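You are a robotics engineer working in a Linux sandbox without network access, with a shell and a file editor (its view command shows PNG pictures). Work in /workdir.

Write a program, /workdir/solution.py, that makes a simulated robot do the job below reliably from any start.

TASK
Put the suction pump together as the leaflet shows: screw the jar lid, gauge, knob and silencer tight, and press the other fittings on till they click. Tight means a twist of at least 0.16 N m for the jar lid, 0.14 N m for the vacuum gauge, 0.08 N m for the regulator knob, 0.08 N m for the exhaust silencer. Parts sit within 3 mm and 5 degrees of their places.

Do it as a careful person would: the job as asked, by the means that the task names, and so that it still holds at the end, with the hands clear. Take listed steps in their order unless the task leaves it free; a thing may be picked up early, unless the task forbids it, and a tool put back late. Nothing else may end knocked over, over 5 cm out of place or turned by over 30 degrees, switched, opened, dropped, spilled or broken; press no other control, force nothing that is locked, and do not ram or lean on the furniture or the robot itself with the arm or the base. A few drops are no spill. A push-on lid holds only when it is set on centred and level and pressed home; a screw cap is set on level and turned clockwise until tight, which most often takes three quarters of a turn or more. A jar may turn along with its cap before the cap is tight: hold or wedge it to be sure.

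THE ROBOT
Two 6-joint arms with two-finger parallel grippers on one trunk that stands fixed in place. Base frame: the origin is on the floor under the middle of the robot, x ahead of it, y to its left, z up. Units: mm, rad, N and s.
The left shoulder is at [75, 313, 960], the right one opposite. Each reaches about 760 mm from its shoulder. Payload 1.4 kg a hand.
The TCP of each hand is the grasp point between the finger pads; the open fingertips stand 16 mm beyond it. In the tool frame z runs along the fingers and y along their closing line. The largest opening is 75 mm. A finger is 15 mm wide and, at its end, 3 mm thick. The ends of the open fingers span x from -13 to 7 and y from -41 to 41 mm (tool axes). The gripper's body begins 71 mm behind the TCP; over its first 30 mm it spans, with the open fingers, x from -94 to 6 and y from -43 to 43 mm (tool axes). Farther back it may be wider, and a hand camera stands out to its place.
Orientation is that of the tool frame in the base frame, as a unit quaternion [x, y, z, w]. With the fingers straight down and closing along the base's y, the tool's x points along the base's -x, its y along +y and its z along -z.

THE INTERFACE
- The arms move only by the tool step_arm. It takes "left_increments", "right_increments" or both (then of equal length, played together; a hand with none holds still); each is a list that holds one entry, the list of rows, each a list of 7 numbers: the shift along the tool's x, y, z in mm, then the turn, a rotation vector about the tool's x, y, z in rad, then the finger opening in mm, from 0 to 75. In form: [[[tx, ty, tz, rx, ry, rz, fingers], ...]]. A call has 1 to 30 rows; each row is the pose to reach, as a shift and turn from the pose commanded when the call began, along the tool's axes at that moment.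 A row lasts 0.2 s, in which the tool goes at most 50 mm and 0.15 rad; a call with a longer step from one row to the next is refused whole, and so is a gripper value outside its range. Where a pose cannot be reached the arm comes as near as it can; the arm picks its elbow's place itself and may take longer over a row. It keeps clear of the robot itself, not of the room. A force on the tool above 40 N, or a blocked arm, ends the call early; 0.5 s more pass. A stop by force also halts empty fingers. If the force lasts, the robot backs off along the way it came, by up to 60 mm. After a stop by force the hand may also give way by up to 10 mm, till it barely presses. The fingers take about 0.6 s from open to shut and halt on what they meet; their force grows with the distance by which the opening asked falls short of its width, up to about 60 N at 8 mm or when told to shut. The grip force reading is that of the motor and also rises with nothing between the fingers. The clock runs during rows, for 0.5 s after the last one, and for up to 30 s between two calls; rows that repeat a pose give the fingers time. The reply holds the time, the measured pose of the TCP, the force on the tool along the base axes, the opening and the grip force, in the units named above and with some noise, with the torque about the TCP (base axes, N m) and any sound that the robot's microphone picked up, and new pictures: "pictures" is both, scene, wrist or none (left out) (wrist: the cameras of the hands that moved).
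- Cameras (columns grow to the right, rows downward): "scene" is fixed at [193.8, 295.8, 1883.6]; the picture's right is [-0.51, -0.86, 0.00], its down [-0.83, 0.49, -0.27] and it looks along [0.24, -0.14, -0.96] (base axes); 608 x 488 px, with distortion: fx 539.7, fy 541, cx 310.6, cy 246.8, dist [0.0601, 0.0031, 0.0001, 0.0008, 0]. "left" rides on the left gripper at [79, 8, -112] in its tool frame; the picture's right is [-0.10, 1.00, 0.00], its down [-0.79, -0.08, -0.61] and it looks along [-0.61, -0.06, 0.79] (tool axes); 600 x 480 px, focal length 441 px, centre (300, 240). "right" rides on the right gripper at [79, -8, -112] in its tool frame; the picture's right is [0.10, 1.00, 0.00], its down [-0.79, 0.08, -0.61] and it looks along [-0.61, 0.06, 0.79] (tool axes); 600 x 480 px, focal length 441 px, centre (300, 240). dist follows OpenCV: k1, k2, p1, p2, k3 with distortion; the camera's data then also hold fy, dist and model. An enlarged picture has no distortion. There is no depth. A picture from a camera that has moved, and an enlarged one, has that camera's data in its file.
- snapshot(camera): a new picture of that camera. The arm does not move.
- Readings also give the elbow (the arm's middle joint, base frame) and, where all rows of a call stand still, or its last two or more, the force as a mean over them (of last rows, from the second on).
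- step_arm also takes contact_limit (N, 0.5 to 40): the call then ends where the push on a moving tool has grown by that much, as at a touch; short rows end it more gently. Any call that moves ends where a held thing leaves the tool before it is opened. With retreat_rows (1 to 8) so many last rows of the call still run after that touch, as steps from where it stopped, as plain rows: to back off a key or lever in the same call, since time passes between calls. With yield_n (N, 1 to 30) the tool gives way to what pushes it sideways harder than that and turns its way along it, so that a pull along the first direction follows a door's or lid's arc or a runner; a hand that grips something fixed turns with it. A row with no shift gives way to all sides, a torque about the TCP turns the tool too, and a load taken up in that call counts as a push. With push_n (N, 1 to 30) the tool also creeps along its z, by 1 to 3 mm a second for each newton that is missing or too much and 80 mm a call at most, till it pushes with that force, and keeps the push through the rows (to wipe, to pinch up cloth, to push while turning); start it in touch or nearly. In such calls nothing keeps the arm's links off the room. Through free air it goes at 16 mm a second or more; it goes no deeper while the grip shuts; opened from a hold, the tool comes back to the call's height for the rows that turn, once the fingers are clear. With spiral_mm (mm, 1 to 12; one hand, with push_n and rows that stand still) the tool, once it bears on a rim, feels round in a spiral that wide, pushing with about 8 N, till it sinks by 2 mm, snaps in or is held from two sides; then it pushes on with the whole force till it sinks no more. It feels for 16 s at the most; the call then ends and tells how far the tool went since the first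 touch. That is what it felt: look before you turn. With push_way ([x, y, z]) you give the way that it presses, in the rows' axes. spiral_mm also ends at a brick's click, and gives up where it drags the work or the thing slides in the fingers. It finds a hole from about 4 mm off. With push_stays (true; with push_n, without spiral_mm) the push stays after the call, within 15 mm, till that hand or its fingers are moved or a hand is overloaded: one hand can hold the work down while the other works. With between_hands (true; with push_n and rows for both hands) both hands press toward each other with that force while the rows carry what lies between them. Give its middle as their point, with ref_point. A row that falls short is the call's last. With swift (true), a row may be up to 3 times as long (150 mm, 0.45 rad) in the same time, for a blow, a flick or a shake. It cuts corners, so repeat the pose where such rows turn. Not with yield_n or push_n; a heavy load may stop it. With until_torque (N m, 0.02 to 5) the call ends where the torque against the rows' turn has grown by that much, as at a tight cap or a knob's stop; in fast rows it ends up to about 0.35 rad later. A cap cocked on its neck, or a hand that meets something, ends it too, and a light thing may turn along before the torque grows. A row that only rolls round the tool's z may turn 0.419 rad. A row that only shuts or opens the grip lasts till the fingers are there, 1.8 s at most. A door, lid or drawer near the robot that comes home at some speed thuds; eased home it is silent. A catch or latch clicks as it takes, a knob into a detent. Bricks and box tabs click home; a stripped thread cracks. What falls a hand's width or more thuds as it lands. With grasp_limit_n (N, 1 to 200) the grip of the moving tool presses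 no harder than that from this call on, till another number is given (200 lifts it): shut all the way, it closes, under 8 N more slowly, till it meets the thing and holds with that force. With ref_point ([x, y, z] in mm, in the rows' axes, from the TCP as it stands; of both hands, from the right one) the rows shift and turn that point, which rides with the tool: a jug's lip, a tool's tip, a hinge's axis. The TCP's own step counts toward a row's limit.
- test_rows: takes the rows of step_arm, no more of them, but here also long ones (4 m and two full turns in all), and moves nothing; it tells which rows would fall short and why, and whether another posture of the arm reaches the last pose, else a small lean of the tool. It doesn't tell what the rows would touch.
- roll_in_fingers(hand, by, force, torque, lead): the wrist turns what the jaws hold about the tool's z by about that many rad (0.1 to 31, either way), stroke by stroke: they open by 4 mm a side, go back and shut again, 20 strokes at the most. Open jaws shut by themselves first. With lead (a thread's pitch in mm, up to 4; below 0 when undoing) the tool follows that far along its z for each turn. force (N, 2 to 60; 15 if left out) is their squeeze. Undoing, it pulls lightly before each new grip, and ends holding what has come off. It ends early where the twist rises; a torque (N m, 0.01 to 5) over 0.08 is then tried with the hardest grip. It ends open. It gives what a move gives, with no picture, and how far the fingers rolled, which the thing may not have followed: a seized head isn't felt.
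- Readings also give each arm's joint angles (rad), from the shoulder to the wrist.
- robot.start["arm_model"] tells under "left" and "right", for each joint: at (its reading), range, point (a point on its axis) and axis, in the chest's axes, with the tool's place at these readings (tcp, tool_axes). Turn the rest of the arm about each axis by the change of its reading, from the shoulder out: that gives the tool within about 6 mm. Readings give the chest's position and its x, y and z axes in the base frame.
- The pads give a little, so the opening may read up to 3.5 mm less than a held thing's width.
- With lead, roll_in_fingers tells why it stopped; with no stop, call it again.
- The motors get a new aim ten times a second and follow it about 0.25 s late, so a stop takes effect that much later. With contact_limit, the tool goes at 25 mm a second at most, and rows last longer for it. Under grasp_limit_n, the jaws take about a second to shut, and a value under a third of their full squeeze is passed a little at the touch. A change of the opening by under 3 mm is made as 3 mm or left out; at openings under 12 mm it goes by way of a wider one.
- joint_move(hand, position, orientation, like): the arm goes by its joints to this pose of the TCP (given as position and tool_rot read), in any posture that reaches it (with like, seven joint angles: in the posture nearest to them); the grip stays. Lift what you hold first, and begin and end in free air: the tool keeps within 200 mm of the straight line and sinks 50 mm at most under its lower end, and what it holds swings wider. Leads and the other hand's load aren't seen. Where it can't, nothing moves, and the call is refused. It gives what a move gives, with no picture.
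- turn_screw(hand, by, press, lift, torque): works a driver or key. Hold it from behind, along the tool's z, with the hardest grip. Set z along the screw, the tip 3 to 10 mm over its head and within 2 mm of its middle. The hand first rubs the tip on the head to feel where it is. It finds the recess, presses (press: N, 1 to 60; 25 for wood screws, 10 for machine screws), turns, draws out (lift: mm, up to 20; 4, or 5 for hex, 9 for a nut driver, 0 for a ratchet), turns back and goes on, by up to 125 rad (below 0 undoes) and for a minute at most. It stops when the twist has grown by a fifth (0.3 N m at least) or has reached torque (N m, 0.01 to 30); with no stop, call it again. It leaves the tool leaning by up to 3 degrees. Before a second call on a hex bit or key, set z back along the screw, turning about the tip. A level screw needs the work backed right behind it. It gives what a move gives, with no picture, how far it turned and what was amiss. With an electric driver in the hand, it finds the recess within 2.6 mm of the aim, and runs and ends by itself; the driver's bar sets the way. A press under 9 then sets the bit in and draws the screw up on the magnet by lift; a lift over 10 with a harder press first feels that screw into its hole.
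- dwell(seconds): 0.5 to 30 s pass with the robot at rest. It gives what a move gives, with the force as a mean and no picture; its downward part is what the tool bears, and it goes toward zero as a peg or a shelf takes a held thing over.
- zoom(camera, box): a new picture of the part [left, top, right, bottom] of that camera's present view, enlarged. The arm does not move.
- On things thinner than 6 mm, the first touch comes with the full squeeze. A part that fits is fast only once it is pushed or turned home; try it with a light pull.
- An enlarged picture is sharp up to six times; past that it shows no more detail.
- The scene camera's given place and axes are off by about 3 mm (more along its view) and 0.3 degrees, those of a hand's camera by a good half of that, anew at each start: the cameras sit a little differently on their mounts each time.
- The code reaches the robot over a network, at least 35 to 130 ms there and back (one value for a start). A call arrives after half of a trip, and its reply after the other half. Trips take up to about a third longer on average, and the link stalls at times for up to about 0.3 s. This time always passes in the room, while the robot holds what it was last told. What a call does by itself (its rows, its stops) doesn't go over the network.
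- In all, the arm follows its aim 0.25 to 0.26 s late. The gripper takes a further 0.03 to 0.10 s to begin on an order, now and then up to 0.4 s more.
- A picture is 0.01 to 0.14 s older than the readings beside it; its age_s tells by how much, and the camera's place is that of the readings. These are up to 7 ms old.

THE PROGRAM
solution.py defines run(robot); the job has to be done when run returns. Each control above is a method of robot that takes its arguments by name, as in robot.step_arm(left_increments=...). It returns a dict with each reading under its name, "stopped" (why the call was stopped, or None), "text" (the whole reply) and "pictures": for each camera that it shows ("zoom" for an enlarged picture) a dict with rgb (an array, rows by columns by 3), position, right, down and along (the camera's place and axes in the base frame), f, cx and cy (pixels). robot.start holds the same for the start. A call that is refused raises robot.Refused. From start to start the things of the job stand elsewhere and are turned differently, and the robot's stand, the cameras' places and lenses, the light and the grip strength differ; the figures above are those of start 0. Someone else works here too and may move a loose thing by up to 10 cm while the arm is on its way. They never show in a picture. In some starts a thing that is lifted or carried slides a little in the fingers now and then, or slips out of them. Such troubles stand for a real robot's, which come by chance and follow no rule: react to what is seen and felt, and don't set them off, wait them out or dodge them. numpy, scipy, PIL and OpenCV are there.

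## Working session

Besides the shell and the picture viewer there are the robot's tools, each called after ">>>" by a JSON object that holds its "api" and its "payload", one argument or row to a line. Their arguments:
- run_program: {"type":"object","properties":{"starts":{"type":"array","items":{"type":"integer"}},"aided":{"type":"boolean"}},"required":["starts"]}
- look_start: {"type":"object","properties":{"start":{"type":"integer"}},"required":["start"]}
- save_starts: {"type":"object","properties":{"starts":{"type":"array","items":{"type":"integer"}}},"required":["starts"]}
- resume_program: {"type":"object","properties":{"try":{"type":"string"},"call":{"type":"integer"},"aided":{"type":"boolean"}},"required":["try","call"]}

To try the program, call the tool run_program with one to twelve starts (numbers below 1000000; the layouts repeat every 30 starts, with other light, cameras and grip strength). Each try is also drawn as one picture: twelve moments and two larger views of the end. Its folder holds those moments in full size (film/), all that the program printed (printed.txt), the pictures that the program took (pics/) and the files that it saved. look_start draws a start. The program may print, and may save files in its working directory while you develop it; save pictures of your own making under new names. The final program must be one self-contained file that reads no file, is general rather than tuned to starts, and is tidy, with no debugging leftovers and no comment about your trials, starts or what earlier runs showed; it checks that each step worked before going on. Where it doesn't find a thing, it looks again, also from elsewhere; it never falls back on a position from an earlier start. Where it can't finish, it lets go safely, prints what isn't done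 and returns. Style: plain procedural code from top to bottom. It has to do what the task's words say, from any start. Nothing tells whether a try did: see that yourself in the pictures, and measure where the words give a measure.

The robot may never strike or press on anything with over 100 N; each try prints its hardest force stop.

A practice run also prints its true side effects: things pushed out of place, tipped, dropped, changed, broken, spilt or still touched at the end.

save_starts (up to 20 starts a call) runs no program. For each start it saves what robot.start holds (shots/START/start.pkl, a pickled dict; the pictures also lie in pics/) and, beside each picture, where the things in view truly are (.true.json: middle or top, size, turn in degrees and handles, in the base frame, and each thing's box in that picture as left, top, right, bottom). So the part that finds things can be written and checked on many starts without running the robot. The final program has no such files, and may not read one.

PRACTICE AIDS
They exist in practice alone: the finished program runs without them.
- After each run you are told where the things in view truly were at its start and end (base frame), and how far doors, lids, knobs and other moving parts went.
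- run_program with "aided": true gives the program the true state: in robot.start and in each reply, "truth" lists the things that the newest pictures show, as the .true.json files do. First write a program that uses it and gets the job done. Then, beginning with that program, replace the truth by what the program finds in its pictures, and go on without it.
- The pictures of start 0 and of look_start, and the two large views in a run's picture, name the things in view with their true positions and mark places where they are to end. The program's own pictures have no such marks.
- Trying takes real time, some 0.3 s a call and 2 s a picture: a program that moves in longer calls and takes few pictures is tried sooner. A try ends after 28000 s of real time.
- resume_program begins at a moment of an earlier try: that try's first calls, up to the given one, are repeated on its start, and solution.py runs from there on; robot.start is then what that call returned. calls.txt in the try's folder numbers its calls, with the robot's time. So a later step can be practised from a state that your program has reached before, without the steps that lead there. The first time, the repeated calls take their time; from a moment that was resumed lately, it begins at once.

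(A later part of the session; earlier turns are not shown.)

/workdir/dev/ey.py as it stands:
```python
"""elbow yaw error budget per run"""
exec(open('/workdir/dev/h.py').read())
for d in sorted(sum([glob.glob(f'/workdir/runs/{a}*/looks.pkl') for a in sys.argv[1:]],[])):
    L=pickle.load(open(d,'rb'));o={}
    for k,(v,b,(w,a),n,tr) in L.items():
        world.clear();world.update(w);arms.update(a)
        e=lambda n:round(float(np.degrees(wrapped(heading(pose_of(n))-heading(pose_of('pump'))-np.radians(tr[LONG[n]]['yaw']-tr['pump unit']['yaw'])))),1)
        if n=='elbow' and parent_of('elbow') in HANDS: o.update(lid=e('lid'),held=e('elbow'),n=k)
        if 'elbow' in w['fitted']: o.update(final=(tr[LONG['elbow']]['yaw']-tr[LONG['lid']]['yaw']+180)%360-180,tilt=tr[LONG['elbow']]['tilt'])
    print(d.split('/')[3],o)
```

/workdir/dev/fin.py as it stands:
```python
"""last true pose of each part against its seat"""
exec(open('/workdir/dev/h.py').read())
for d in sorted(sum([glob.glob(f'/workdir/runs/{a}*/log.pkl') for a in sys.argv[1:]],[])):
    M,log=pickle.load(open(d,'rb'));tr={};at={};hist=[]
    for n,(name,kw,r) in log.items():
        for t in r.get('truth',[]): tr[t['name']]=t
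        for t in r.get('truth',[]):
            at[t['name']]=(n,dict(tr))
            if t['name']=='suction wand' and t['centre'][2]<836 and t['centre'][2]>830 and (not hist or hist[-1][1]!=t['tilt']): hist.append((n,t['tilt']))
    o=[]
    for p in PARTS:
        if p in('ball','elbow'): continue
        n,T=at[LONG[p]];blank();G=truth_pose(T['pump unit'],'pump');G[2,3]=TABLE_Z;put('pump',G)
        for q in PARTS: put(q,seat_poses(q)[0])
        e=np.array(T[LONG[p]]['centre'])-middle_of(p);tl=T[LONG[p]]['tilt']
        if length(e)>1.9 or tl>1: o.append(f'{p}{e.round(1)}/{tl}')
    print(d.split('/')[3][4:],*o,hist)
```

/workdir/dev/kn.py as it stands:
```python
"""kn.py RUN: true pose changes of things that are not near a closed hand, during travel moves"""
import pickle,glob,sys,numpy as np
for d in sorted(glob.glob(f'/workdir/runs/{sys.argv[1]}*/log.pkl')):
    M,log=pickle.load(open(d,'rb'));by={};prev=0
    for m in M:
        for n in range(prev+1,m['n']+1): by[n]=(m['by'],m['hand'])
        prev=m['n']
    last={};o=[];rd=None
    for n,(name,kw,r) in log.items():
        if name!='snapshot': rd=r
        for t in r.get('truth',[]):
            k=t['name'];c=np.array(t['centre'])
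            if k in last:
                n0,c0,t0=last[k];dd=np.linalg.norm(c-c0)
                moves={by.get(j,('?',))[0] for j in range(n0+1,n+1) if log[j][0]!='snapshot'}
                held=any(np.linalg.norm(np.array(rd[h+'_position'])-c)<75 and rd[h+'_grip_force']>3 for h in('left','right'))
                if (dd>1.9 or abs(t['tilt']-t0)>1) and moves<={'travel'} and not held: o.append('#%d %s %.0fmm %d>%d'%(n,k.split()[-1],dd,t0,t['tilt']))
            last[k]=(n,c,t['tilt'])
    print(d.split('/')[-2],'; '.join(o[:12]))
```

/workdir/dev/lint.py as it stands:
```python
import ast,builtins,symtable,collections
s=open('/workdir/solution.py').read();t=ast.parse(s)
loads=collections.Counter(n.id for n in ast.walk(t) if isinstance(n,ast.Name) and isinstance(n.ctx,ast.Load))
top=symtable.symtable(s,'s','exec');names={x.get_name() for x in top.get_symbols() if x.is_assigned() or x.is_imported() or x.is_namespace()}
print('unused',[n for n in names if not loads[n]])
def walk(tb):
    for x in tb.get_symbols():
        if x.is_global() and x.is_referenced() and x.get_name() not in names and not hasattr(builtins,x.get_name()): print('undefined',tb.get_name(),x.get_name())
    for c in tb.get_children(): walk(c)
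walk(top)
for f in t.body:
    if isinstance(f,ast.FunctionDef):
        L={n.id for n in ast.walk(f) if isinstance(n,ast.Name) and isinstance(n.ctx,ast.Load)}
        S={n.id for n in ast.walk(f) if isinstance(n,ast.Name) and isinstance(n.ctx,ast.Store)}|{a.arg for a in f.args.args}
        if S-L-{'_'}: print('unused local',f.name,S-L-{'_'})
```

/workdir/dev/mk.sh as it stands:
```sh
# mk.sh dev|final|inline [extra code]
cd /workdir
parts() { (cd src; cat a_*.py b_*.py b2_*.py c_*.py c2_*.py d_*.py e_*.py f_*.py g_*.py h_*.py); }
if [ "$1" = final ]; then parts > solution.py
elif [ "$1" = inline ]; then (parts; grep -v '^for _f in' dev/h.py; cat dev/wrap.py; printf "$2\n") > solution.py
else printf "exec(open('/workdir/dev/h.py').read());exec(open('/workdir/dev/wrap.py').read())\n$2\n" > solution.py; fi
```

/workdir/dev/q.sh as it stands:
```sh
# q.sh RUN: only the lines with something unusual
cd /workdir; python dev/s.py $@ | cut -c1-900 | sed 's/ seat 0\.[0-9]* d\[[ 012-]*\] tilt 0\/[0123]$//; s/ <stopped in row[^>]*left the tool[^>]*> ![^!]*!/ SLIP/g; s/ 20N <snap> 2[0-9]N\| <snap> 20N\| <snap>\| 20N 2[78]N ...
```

>>> {"api": "run_program", "payload": {
  "starts": [245,246,250,251,252,253,254,255,256,257],
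  "aided": true
}}

```text
start 245: the program ran to its end; ended at 1551 s after 784 calls; force stops 0; side effects: none; picture: runs/060_start245/film.png
truly, at the start (base frame, mm): pump unit middle [518.0, 47.0, 799.0], turned 18.0 degrees; collection jar middle [527.0, 337.0, 794.0], turned 34.0 degrees; float cage middle [645.0, 234.0, 764.0], turned 175.0 degrees; float ball middle [439.0, 260.0, 753.0], turned -92.0 degrees; jar gasket middle [443.0, 345.0, 756.0], turned -92.0 degrees; wand holster middle [626.0, 292.0, 783.0], turned -173.0 degrees; suction wand middle [551.0, -322.0, 813.0], turned -86.0 degrees; jar lid middle [441.0, 425.0, 764.0], turned -92.0 degrees; patient elbow middle [344.0, 289.0, 757.0], turned -92.0 degrees; bacteria filter middle [461.0, -268.0, 767.0], turned 162.0 degrees; link pipe middle [304.0, -252.0, 766.0], turned -115.0 degrees; vacuum gauge middle [388.0, -258.0, 759.0], turned -56.0 degrees; regulator knob middle [483.0, -359.0, 758.0], turned 18.0 degrees; exhaust silencer middle [360.0, -157.0, 757.0], turned -25.0 degrees; carrying handle middle [587.0, -162.0, 775.0], turned -118.0 degrees; fittings tray middle [446.0, -244.0, 762.0], turned -86.0 degrees
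truly, at the end (base frame, mm): pump unit middle [518.0, 47.0, 799.0], turned 18.0 degrees; collection jar middle [434.0, 19.0, 810.0], turned 18.0 degrees; wand holster middle [395.0, 63.0, 802.0], turned 131.0 degrees; suction wand middle [395.0, 64.0, 833.0], turned -38.0 degrees; bacteria filter middle [513.0, 46.0, 867.0], turned -135.0 degrees; link pipe middle [474.0, 33.0, 900.0], turned 19.0 degrees; vacuum gauge middle [628.0, 39.0, 858.0], turned -23.0 degrees; regulator knob middle [570.0, 12.0, 857.0], turned 66.0 degrees; exhaust silencer middle [613.0, 104.0, 863.0], turned -8.0 degrees; carrying handle middle [542.0, 118.0, 877.0], turned 18.0 degrees; jar tray middle [447.0, 344.0, 752.0], turned -92.0 degrees; fittings tray middle [446.0, -244.0, 762.0], turned -86.0 degrees

start 246: the program ran to its end; ended at 1487 s after 699 calls; force stops 0; side effects: none; picture: runs/060_start246/film.png
truly, at the start (base frame, mm): pump unit middle [484.0, 79.0, 799.0], turned 173.0 degrees; collection jar middle [596.0, 481.0, 794.0], turned -90.0 degrees; float cage middle [671.0, 360.0, 764.0], turned -154.0 degrees; float ball middle [500.0, 316.0, 753.0], turned -90.0 degrees; jar gasket middle [501.0, 401.0, 756.0], turned -90.0 degrees; wand holster middle [689.0, 282.0, 783.0], turned -169.0 degrees; suction wand middle [601.0, -289.0, 813.0], turned -84.0 degrees; jar lid middle [496.0, 481.0, 764.0], turned -90.0 degrees; patient elbow middle [404.0, 342.0, 757.0], turned -90.0 degrees; bacteria filter middle [492.0, -283.0, 767.0], turned -43.0 degrees; link pipe middle [408.0, -236.0, 752.0], turned 3.0 degrees; vacuum gauge middle [506.0, -184.0, 759.0], turned -171.0 degrees; regulator knob middle [427.0, -153.0,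 758.0], turned 97.0 degrees; exhaust silencer middle [559.0, -314.0, 756.0], turned -33.0 degrees; carrying handle middle [601.0, -124.0, 775.0], turned 21.0 degrees; jar tray middle [506.0, 401.0, 752.0], turned -90.0 degrees
truly, at the end (base frame, mm): pump unit middle [484.0, 79.0, 799.0], turned 173.0 degrees; collection jar middle [572.0, 68.0, 810.0], turned -96.0 degrees; wand holster middle [589.0, 11.0, 802.0], turned -147.0 degrees; suction wand middle [588.0, 11.0, 833.0], turned -46.0 degrees; jar lid middle [572.0, 68.0, 870.0], turned 57.0 degrees; patient elbow middle [594.0, 53.0, 889.0], turned 55.0 degrees; bacteria filter middle [489.0, 78.0, 867.0], turned 25.0 degrees; link pipe middle [530.0, 73.0, 900.0], turned 173.0 degrees; vacuum gauge middle [388.0, 133.0, 858.0], turned -133.0 degrees; regulator knob middle [453.0, 133.0, 857.0], turned 123.0 degrees; exhaust silencer middle [374.0, 68.0, 863.0], turned -152.0 degrees; carrying handle middle [432.0, 25.0, 877.0], turned -7.0 degrees; jar tray middle [505.0, 402.0, 752.0], turned -90.0 degrees

start 250: the program ran to its end; ended at 1429 s after 699 calls; force stops 0; side effects: none; picture: runs/060_start250/film.png
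truly, at the start (base frame, mm): pump unit middle [507.0, 21.0, 799.0], turned -164.0 degrees; collection jar middle [521.0, 344.0, 794.0], turned -158.0 degrees; float cage middle [637.0, 393.0, 764.0], turned -87.0 degrees; float ball middle [435.0, 231.0, 753.0], turned -91.0 degrees; jar gasket middle [437.0, 316.0, 756.0], turned -91.0 degrees; wand holster middle [700.0, 325.0, 783.0], turned 39.0 degrees; suction wand middle [553.0, -335.0, 813.0], turned -90.0 degrees; jar lid middle [433.0, 396.0, 764.0], turned -91.0 degrees; patient elbow middle [339.0, 258.0, 757.0], turned -91.0 degrees; bacteria filter middle [411.0, -368.0, 767.0], turned 149.0 degrees; link pipe middle [378.0, -251.0, 752.0], turned 48.0 degrees; vacuum gauge middle [490.0, -305.0, 759.0], turned -96.0 degrees; regulator knob middle [510.0, -230.0, 758.0], turned 105.0 degrees; exhaust silencer middle [391.0, -159.0, 756.0], turned 62.0 degrees; carrying handle middle [553.0, -205.0, 777.0], turned -90.0 degrees; fittings tray middle [453.0, -250.0, 762.0], turned -90.0 degrees
truly, at the end (base frame, mm): pump unit middle [473.0, 15.0, 799.0], turned -178.0 degrees; collection jar middle [561.0, 18.0, 810.0], turned -178.0 degrees; float cage middle [560.0, 18.0, 848.0], turned -153.0 degrees; wand holster middle [587.0, -36.0, 802.0], turned 55.0 degrees; suction wand middle [587.0, -35.0, 833.0], turned -27.0 degrees; jar lid middle [561.0, 18.0, 870.0], turned 47.0 degrees; patient elbow middle [580.0, -1.0, 889.0], turned 47.0 degrees; bacteria filter middle [478.0, 15.0, 867.0], turned -164.0 degrees; link pipe middle [519.0, 17.0, 900.0], turned -179.0 degrees; vacuum gauge middle [370.0, 55.0, 858.0], turned -108.0 degrees; regulator knob middle [433.0, 64.0, 857.0], turned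 155.0 degrees; exhaust silencer middle [365.0, -12.0, 863.0], turned 154.0 degrees; carrying handle middle [429.0, -46.0, 877.0], turned -178.0 degrees; jar tray middle [440.0, 316.0, 752.0], turned -91.0 degrees; fittings tray middle [452.0, -252.0, 762.0], turned -91.0 degrees

start 251: the program ran to its end; ended at 1283 s after 613 calls; force stops 0; side effects: none; picture: runs/060_start251/film.png
truly, at the start (base frame, mm): pump unit middle [346.0, 140.0, 799.0], turned -90.0 degrees; collection jar middle [485.0, 534.0, 794.0], turned -91.0 degrees; float cage middle [584.0, 394.0, 764.0], turned 103.0 degrees; float ball middle [388.0, 370.0, 753.0], turned -91.0 degrees; jar gasket middle [389.0, 455.0, 756.0], turned -91.0 degrees; wand holster middle [584.0, 568.0, 783.0], turned -152.0 degrees; suction wand middle [549.0, -235.0, 813.0], turned -89.0 degrees; jar lid middle [385.0, 535.0, 764.0], turned -91.0 degrees; patient elbow middle [292.0, 396.0, 757.0], turned -91.0 degrees; bacteria filter middle [421.0, -60.0, 767.0], turned 45.0 degrees; link pipe middle [380.0, -163.0, 752.0], turned -71.0 degrees; vacuum gauge middle [457.0, -202.0, 759.0], turned 120.0 degrees; regulator knob middle [311.0, -100.0, 758.0], turned 74.0 degrees; exhaust silencer middle [526.0, -161.0, 757.0], turned -153.0 degrees; carrying handle middle [523.0, -62.0, 752.0], turned -4.0 degrees; jar tray middle [394.0, 455.0, 752.0], turned -91.0 degrees
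truly, at the end (base frame, mm): pump unit middle [346.0, 140.0, 799.0], turned -90.0 degrees; bacteria filter middle [346.0, 145.0, 867.0], turned 30.0 degrees; vacuum gauge middle [303.0, 38.0, 858.0], turned 152.0 degrees; exhaust silencer middle [369.0, 31.0, 863.0], turned -25.0 degrees; carrying handle middle [406.0, 94.0, 877.0], turned 90.0 degrees; jar tray middle [394.0, 454.0, 752.0], turned -91.0 degrees

start 252: the program ran to its end; ended at 1338 s after 653 calls; force stops 0; side effects: none; picture: runs/060_start252/film.png
truly, at the start (base frame, mm): pump unit middle [529.0, 104.0, 799.0], turned 84.0 degrees; collection jar middle [524.0, 505.0, 794.0], turned -88.0 degrees; float cage middle [641.0, 304.0, 764.0], turned 43.0 degrees; float ball middle [434.0, 337.0, 753.0], turned -88.0 degrees; jar gasket middle [432.0, 422.0, 756.0], turned -88.0 degrees; wand holster middle [548.0, 419.0, 786.0], turned -51.0 degrees; suction wand middle [553.0, -285.0, 813.0], turned -90.0 degrees; jar lid middle [424.0, 502.0, 764.0], turned -88.0 degrees; patient elbow middle [337.0, 360.0, 757.0], turned -88.0 degrees; bacteria filter middle [505.0, -131.0, 767.0], turned -87.0 degrees; link pipe middle [582.0, -256.0, 766.0], turned 179.0 degrees; vacuum gauge middle [484.0, -212.0, 759.0], turned -57.0 degrees; regulator knob middle [414.0, -263.0, 758.0], turned 171.0 degrees; exhaust silencer middle [574.0, -299.0, 757.0], turned 148.0 degrees; carrying handle middle [318.0, -312.0, 775.0], turned 11.0 degrees; jar tray middle [437.0, 422.0, 752.0], turned -88.0 degrees
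truly, at the end (base frame, mm): pump unit middle [529.0, 104.0, 799.0], turned 84.0 degrees; collection jar middle [520.0, 17.0, 810.0], turned -96.0 degrees; wand holster middle [464.0, -2.0, 802.0], turned -57.0 degrees; suction wand middle [464.0, -2.0, 833.0], turned -52.0 degrees; jar lid middle [520.0, 17.0, 870.0], turned 24.0 degrees; patient elbow middle [531.0, -7.0, 889.0], turned 26.0 degrees; bacteria filter middle [528.0, 99.0, 867.0], turned -4.0 degrees; link pipe middle [524.0, 59.0, 900.0], turned 84.0 degrees; vacuum gauge middle [581.0, 202.0, 858.0], turned -16.0 degrees; regulator knob middle [582.0, 137.0, 857.0], turned -149.0 degrees; exhaust silencer middle [516.0, 214.0, 863.0], turned -121.0 degrees; carrying handle middle [474.0, 155.0, 877.0], turned -96.0 degrees; jar tray middle [436.0, 422.0, 752.0], turned -88.0 degrees

start 253: the program ran to its end; ended at 1338 s after 636 calls; force stops 0; side effects: none; picture: runs/060_start253/film.png
truly, at the start (base frame, mm): pump unit middle [415.0, 39.0, 799.0], turned 152.0 degrees; collection jar middle [451.0, 351.0, 794.0], turned -160.0 degrees; float cage middle [464.0, 436.0, 768.0], turned -77.0 degrees; float ball middle [355.0, 256.0, 753.0], turned -93.0 degrees; jar gasket middle [359.0, 341.0, 756.0], turned -93.0 degrees; wand holster middle [557.0, 339.0, 783.0], turned 34.0 degrees; suction wand middle [463.0, -347.0, 813.0], turned -87.0 degrees; jar lid middle [358.0, 422.0, 764.0], turned -93.0 degrees; patient elbow middle [260.0, 286.0, 757.0], turned -93.0 degrees; bacteria filter middle [394.0, -186.0, 767.0], turned 164.0 degrees; link pipe middle [340.0, -313.0, 752.0], turned 97.0 degrees; vacuum gauge middle [253.0, -362.0, 759.0],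 turned -147.0 degrees; regulator knob middle [414.0, -340.0, 758.0], turned 130.0 degrees; exhaust silencer middle [293.0, -220.0, 757.0], turned 135.0 degrees; carrying handle middle [500.0, -192.0, 775.0], turned -124.0 degrees; fittings tray middle [359.0, -267.0, 762.0], turned -87.0 degrees
truly, at the end (base frame, mm): pump unit middle [415.0, 39.0, 799.0], turned 152.0 degrees; collection jar middle [493.0, -1.0, 810.0], turned 153.0 degrees; float cage middle [493.0, -1.0, 848.0], turned -121.0 degrees; wand holster middle [489.0, -61.0, 802.0], turned 57.0 degrees; suction wand middle [489.0, -61.0, 833.0], turned -24.0 degrees; jar lid middle [493.0, -1.0, 870.0], turned 16.0 degrees; patient elbow middle [500.0, -27.0, 889.0], turned 16.0 degrees; bacteria filter middle [419.0, 37.0, 867.0], turned -163.0 degrees; link pipe middle [456.0, 18.0, 900.0], turned 152.0 degrees; vacuum gauge middle [344.0, 124.0, 858.0], turned -39.0 degrees; exhaust silencer middle [308.0, 68.0, 863.0], turned 78.0 degrees; carrying handle middle [347.0, 7.0, 877.0], turned 152.0 degrees; jar tray middle [364.0, 341.0, 752.0], turned -93.0 degrees; fittings tray middle [360.0, -270.0, 762.0], turned -87.0 degrees

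start 254: the program ran to its end; ended at 1238 s after 602 calls; force stops 0; side effects: none; picture: runs/060_start254/film.png
truly, at the start (base frame, mm): pump unit middle [443.0, 102.0, 799.0], turned -101.0 degrees; collection jar middle [504.0, 487.0, 794.0], turned -87.0 degrees; float cage middle [547.0, 316.0, 768.0], turned -16.0 degrees; float ball middle [417.0, 318.0, 753.0], turned -87.0 degrees; jar gasket middle [413.0, 403.0, 756.0], turned -87.0 degrees; wand holster middle [549.0, 430.0, 786.0], turned -90.0 degrees; suction wand middle [542.0, -305.0, 813.0], turned -87.0 degrees; jar lid middle [404.0, 483.0, 764.0], turned -87.0 degrees; patient elbow middle [319.0, 338.0, 757.0], turned -87.0 degrees; bacteria filter middle [407.0, -211.0, 767.0], turned 152.0 degrees; link pipe middle [300.0, -191.0, 766.0], turned 167.0 degrees; vacuum gauge middle [334.0, -306.0, 759.0], turned 104.0 degrees; regulator knob middle [538.0, -264.0, 758.0], turned 82.0 degrees; exhaust silencer middle [405.0, -295.0, 757.0], turned -90.0 degrees; carrying handle middle [556.0, -209.0, 775.0], turned 21.0 degrees; jar tray middle [418.0, 403.0, 752.0], turned -87.0 degrees
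truly, at the end (base frame, mm): pump unit middle [443.0, 102.0, 799.0], turned -101.0 degrees; collection jar middle [459.0, 189.0, 810.0], turned -101.0 degrees; wand holster middle [517.0, 202.0, 802.0], turned -130.0 degrees; suction wand middle [518.0, 201.0, 833.0], turned -69.0 degrees; jar lid middle [459.0, 189.0, 870.0], turned 49.0 degrees; patient elbow middle [479.0, 171.0, 889.0], turned 48.0 degrees; link pipe middle [452.0, 147.0, 900.0], turned -102.0 degrees; regulator knob middle [386.0, 74.0, 857.0], turned 13.0 degrees; exhaust silencer middle [446.0, -9.0, 863.0], turned -94.0 degrees; carrying handle middle [493.0, 46.0, 877.0], turned 79.0 degrees; jar tray middle [417.0, 403.0, 752.0], turned -87.0 degrees; fittings tray middle [435.0, -227.0, 762.0], turned -87.0 degrees

start 255: the program ran to its end; ended at 1352 s after 654 calls; force stops 0; side effects: none; picture: runs/060_start255/film.png
truly, at the start (base frame, mm): pump unit middle [427.0, 141.0, 799.0], turned 159.0 degrees; collection jar middle [420.0, 502.0, 794.0], turned -90.0 degrees; float cage middle [555.0, 475.0, 764.0], turned -31.0 degrees; float ball middle [326.0, 336.0, 753.0], turned -90.0 degrees; jar gasket middle [325.0, 421.0, 756.0], turned -90.0 degrees; wand holster middle [427.0, 392.0, 786.0], turned -150.0 degrees; suction wand middle [479.0, -215.0, 813.0], turned -80.0 degrees; jar lid middle [320.0, 501.0, 764.0], turned -90.0 degrees; bacteria filter middle [357.0, -63.0, 768.0], turned -80.0 degrees; link pipe middle [222.0, -116.0, 766.0], turned -10.0 degrees; vacuum gauge middle [349.0, -157.0, 759.0], turned -103.0 degrees; regulator knob middle [498.0, -126.0, 758.0], turned -131.0 degrees; exhaust silencer middle [312.0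, -229.0, 756.0], turned 92.0 degrees; carrying handle middle [446.0, -122.0, 752.0], turned -123.0 degrees; jar tray middle [330.0, 421.0, 752.0], turned -90.0 degrees; fittings tray middle [366.0, -148.0, 762.0], turned -80.0 degrees
truly, at the end (base frame, mm): pump unit middle [426.0, 140.0, 799.0], turned 159.0 degrees; collection jar middle [508.0, 109.0, 810.0], turned -110.0 degrees; float cage middle [508.0, 109.0, 848.0], turned -66.0 degrees; wand holster middle [511.0, 49.0, 802.0], turned -6.0 degrees; suction wand middle [511.0, 49.0, 833.0], turned -38.0 degrees; jar lid middle [508.0, 109.0, 870.0], turned 23.0 degrees; patient elbow middle [519.0, 84.0, 889.0], turned 22.0 degrees; bacteria filter middle [431.0, 138.0, 867.0], turned -55.0 degrees; link pipe middle [469.0, 123.0, 900.0], turned 159.0 degrees; vacuum gauge middle [346.0, 216.0, 858.0], turned -64.0 degrees; regulator knob middle [409.0, 201.0, 857.0], turned -71.0 degrees; exhaust silencer middle [317.0, 157.0, 863.0], turned -112.0 degrees; carrying handle middle [363.0, 100.0, 877.0], turned 159.0 degrees; jar tray middle [330.0, 420.0, 752.0], turned -90.0 degrees

start 256: the program ran to its end; ended at 1379 s after 676 calls; force stops 0; side effects: none; picture: runs/060_start256/film.png
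truly, at the start (base frame, mm): pump unit middle [435.0, 71.0, 799.0], turned 18.0 degrees; collection jar middle [535.0, 432.0, 794.0], turned 123.0 degrees; float ball middle [422.0, 286.0, 753.0], turned -94.0 degrees; jar gasket middle [428.0, 371.0, 756.0], turned -94.0 degrees; wand holster middle [628.0, 501.0, 783.0], turned 179.0 degrees; suction wand middle [529.0, -296.0, 813.0], turned -95.0 degrees; jar lid middle [428.0, 451.0, 764.0], turned -94.0 degrees; patient elbow middle [328.0, 317.0, 757.0], turned -94.0 degrees; bacteria filter middle [463.0, -147.0, 767.0], turned 153.0 degrees; link pipe middle [421.0, -298.0, 752.0], turned -177.0 degrees; vacuum gauge middle [316.0, -304.0, 759.0], turned -11.0 degrees; regulator knob middle [401.0, -161.0, 758.0], turned 153.0 degrees; exhaust silencer middle [490.0, -215.0, 756.0], turned 163.0 degrees; carrying handle middle [539.0, -167.0, 777.0], turned -95.0 degrees; jar tray middle [433.0, 371.0, 752.0], turned -94.0 degrees; fittings tray middle [436.0, -203.0, 762.0], turned -95.0 degrees
truly, at the end (base frame, mm): pump unit middle [435.0, 71.0, 799.0], turned 18.0 degrees; collection jar middle [351.0, 44.0, 810.0], turned 17.0 degrees; float cage middle [352.0, 44.0, 848.0], turned -54.0 degrees; wand holster middle [312.0, 88.0, 802.0], turned 107.0 degrees; suction wand middle [311.0, 88.0, 833.0], turned -31.0 degrees; jar lid middle [351.0, 44.0, 870.0], turned 16.0 degrees; patient elbow middle [359.0, 19.0, 889.0], turned 18.0 degrees; bacteria filter middle [430.0, 70.0, 867.0], turned -171.0 degrees; link pipe middle [391.0, 57.0, 900.0], turned 18.0 degrees; vacuum gauge middle [545.0, 63.0, 858.0], turned 67.0 degrees; regulator knob middle [486.0, 35.0, 857.0], turned 178.0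 degrees; exhaust silencer middle [530.0, 127.0, 863.0], turned -132.0 degrees; carrying handle middle [459.0, 142.0, 877.0], turned -162.0 degrees; jar tray middle [432.0, 370.0, 752.0], turned -94.0 degrees; fittings tray middle [436.0, -203.0, 762.0], turned -95.0 degrees

start 257: the program ran to its end; ended at 1387 s after 675 calls; force stops 0; side effects: none; picture: runs/060_start257/film.png
truly, at the start (base frame, mm): pump unit middle [437.0, 19.0, 799.0], turned 171.0 degrees; collection jar middle [486.0, 395.0, 794.0], turned -91.0 degrees; float cage middle [614.0, 238.0, 764.0], turned -22.0 degrees; float ball middle [390.0, 231.0, 753.0], turned -91.0 degrees; jar gasket middle [390.0, 316.0, 756.0], turned -91.0 degrees; wand holster middle [530.0, 323.0, 786.0], turned 28.0 degrees; suction wand middle [519.0, -397.0, 813.0], turned -92.0 degrees; jar lid middle [386.0, 396.0, 764.0], turned -91.0 degrees; patient elbow middle [293.0, 257.0, 757.0], turned -91.0 degrees; bacteria filter middle [429.0, -224.0, 768.0], turned -92.0 degrees; link pipe middle [309.0, -241.0, 752.0], turned -98.0 degrees; vacuum gauge middle [370.0, -257.0, 759.0], turned 177.0 degrees; regulator knob middle [364.0, -360.0, 758.0], turned -166.0 degrees; exhaust silencer middle [317.0, -351.0, 756.0], turned 92.0 degrees; carrying handle middle [464.0, -357.0, 752.0], turned 179.0 degrees; fittings tray middle [421.0, -309.0, 762.0], turned -92.0 degrees
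truly, at the end (base frame, mm): pump unit middle [437.0, 18.0, 799.0], turned 171.0 degrees; collection jar middle [524.0, 5.0, 810.0], turned -100.0 degrees; float cage middle [524.0, 4.0, 848.0], turned -37.0 degrees; wand holster middle [538.0, -52.0, 802.0], turned 47.0 degrees; suction wand middle [539.0, -53.0, 833.0], turned -12.0 degrees; jar lid middle [524.0, 5.0, 870.0], turned 28.0 degrees; patient elbow middle [536.0, -18.0, 889.0], turned 31.0 degrees; bacteria filter middle [441.0, 18.0, 867.0], turned -71.0 degrees; link pipe middle [482.0, 11.0, 900.0], turned 171.0 degrees; vacuum gauge middle [342.0, 76.0, 858.0], turned -132.0 degrees; regulator knob middle [407.0, 74.0, 857.0], turned -105.0 degrees; exhaust silencer middle [326.0, 12.0, 863.0], turned -115.0 degrees; carrying handle middle [383.0, -34.0, 877.0], turned -9.0 degrees; jar tray middle [395.0, 316.0, 752.0], turned -91.0 degrees; fittings tray middle [424.0, -303.0, 762.0], turned -92.0 degrees
```

```bash
cd /workdir && export OMP_NUM_THREADS=1 OPENBLAS_NUM_THREADS=1; bash dev/q.sh 060 | grep -v "end; real" | cut -c1-220; python dev/fin.py 060 | cut -c1-120; python dev/ey.py 060| cut -c1-200 | sed 's/.*final//' | tr '\n' ' '; python dev/kn.py 060 | cut -c1-300 | grep '#'
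```

```text
## 060_start245 173 #88 survey [] []
1222s #625 holster: l0/30 L#633 in-1 seat 0.61 NO d[0 1 0] tilt 0/0
The pump is assembled.
## 060_start246 179 #88 survey [] []
179s #88 jar: l0/30 SLIP SEARCH#98 {True 4 d[ 0 -1 1] tilt 1/0 [591, 479, 794] 0} l0/30 L#114 in0
976s #448 elbow: r5/63(hand over) !the way is out of the right arm's reach! l0/0(set down) L#470 l0/40 L#484 in8 seat 0.69 d[1 0 0] tilt 0/0 <swivel -6.7 [49.0, 56.0]> st:l/40/30
1305s #610 wand: r0/48 R#618 in4 seat 0.56 NO d[0 1 0] tilt 0/4 !it isn't on its seat! SEARCH#640 {True 4 d[1 0 0] tilt 4/4 [588, 11, 833] 4} r0/48 R#655 in5
The pump is assembled.
## 060_start250 180 #88 survey [] [] <towed left 1 [454.  40. 802.] [473.0, 15.0, 799.0]>
356s #182 cage: l0/40 !the fingers closed to 0 mm, which isn't its width! l0/40 !it has shifted! l0/40 L#204 in1
The pump is assembled.
## 060_start251 179 #88 survey [] []
179s #88 jar: l0/10 L#95 in3 19N 28N
The pump is assembled.
## 060_start252 175 #88 survey [] []
1211s #588 wand: r0/30 !it has shifted! r0/30 R#597 in3
The pump is assembled.
## 060_start253 179 #88 survey [] []
578s #286 knob: r0/40 R#294 in9 T46 st:l/0/180 T2172 T2181
803s #368 gauge: r0/20 <right hand out of reach, approached as far as the arm can: r> R#377 in3 st:l/0/180 T720 T723
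917s #418 elbow: l0/0(set down) L#425 l0/30 L#438 !the way is out of the left arm's reach! L#448 l0/30 L#461 in7 seat 0.69 d[ 0 -2 0] tilt 0/1 <swivel -3.7 [13.0, 15.0]> st:l/40/30
1177s #549 pipe: r2/110(hand over) R#560 L#569 in4 20N 25N 30N
The pump is assembled.
## 060_start254 179 #88 survey [] []
904s #422 elbow: l2/10 L#429 in7 seat 0.61 d[ 0 -1 0] tilt 0/4
1028s #498 pipe: r2/-11(set down) R#509 l0/48 L#525 in6 20N 25N 30N
The pump is assembled.
## 060_start255 180 #88 survey [] []
787s #365 gauge: l0/20 !it has shifted! l0/20 L#374 in3 st:l/0/180 T722 T725
894s #414 elbow: l0/-11(set down) L#420 l0/20 L#432 in8 seat 0.70 d[0 0 0] tilt 0/0 <swivel -3.7 [19.0, 22.0]> st:l/30/30
1011s #476 filter: l0/10 !it has shifted! l0/10 L#484 in10
1096s #525 pipe: r1/-22(set down) R#533 l0/10 L#548 in6 20N 25N 30N 34N
1178s #564 wand: r0/40 !it has shifted! r0/40 R#577 in1
1245s #600 handle: r2/-90(hand over) !the handle doesn't show where it was! {True 4 d[-1 0 1] tilt 89/88 [433, -117, 752] 88} r2/-90(hand over) R#623 L#636 in6 20N 25N 30N
The pump is assembled.
## 060_start256 180 #88 survey [] []
1153s #564 wand: r0/20 R#571 in2 seat 0.61 NO d[0 0 0] tilt 0/4 !it isn't on its seat! SEARCH#595 {True 4 d[ 0 -1 0] tilt 4/4 [312, 88, 833] 4} l0/10 L#610 in4
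The pump is assembled.
## 060_start257 172 #88 survey [] [('lid', [2.0, -0.0, -0.0, 0.0, 69.0])]
172s #88 jar: l0/30 L#94 in1 seat 0.39 NO d[0 1 0] tilt 0/0
230s #117 cage: l0/30 L#127 in0 seat 0.61 NO d[-1 1 0] tilt 0/0
930s #438 elbow: l0/-11(set down) L#445 r2/30 R#462 in7 seat 0.70 d[1 0 0] tilt 0/0 <swivel 2.4 [33.0, 29.0]> st:l/40/30 seat 0.68 d[ 1 -1 0] tilt 0/0 <swivel 2.3 [31.0, 28.0]> st:l/40/30
The pump is assembled.
start245 cage[-0.5 -1.9 -0.3]/0 gasket[-0.5 -1.9 -0.8]/0 [(708, 0)]
start246 [(627, 1), (629, 4), (654, 2), (664, 1)]
start250 [(664, 0)]
start251 [(564, 1), (566, 0)]
start252 wand[ 0.4 -0.5 -0.3]/2 [(605, 1), (607, 2)]
start253 wand[ 0.6  0.2 -0.3]/3 [(605, 3)]
start254 [(568, 0)]
start255 wand[-0.  -0.5 -0.3]/2 [(589, 2)]
start256 [(583, 4), (609, 5), (618, 0)]
start257 wand[ 0.  -0.2 -0.3]/3 [(623, 1), (624, 3)]
': -1.0, 'tilt': 1} ': -2.0, 'tilt': 0} ': 0.0, 'tilt': 1} ': 0.0, 'tilt': 0} ': 2.0, 'tilt': 1} ': 0.0, 'tilt': 0} ': -1.0, 'tilt': 2} ': -1.0, 'tilt': 0} ': 2.0, 'tilt': 0} ': 3.0, 'tilt': 0} 
```

```bash
cd /workdir && export OMP_NUM_THREADS=1 OPENBLAS_NUM_THREADS=1; python dev/s.py 060 | grep " knob:" | sed 's/.*in/in/' | cut -c1-80; bash dev/mk.sh final; python dev/lint.py; awk 'length>120' solution.py; rm -rf __pycache__; cp solution.py final_061.py; wc solution.py; head -32 solution.py; grep -n -i "truth\|open(\|pickle\|debug\|trial run\|start [0-9]" solution.py
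```

```text
in10 st:l/40/60 T2154 T2157 seat 0.41 d[ 0 -1 1] tilt 0/0
in9 st:l/10/180 T2164 T2168 seat 0.55 d[-1 0 1] tilt 0/0
in8 st:l/10/180 T2163 T2169 seat 0.53 d[0 0 1] tilt 0/0
in8 st:l/0/180 T2169 T2172 seat 0.57 d[0 0 1] tilt 0/0
in8 st:l/40/120 T2156 T2158 seat 0.50 d[1 0 1] tilt 0/0
in9 T46 st:l/0/180 T2172 T2181 seat 0.56 d[1 0 1] tilt 0/0
in8 st:l/0/180 T2165 T2169 seat 0.55 d[0 0 1] tilt 0/0
in8 st:l/0/180 T2159 T2162 seat 0.59 d[-1 0 1] tilt 0/0
in7 st:l/30/135 T2154 T2158 seat 0.52 d[ 1 -1 1] tilt 0/0
in8 st:l/0/180 T2172 T2176 seat 0.55 d[ 0 -1 1] tilt 0/0
unused ['run']
  2681  16700 129680 solution.py
"""Assembles the suction pump with two arms, guided by models fitted to the pictures.

Poses are 4 x 4 matrices in the base frame; lengths are in mm and angles in rad.
"""
from itertools import combinations, product

import cv2
import numpy as np
from scipy.ndimage import gaussian_filter
from scipy.optimize import minimize
from scipy.spatial.transform import Rotation

# ---------------------------------------------------------------- poses and arm kinematics

HANDS = ("left", "right")
SIDE = {"left": 1, "right": -1}
OTHER = {"left": "right", "right": "left"}
JOINT_LOW = np.array([-2.583, -1.536, 0.035, -1.536, 0.035, -2.059])
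JOINT_HIGH = np.array([3.019, 2.059, 3.054, 1.536, 3.107, 2.059])
WRIST_TO_TCP = np.array([44.0, 0.0, 166.3])
PAD = np.array([-1.5, 0, 8])
FLANGE = np.array([[0.0, 0, 1], [0, 1, 0], [-1, 0, 0]])
DOWN = np.diag([-1.0, 1, -1])
UP = np.array([0.0, 0, 1])


def rot_axis(k, angle):
    """The turn about the k-th axis, for one angle or an array of them."""
    i, j = (k + 1) % 3, (k + 2) % 3
    R = np.zeros(np.shape(angle) + (3, 3))
    R[..., k, k] = 1
    R[..., i, i] = R[..., j, j] = np.cos(angle)
```

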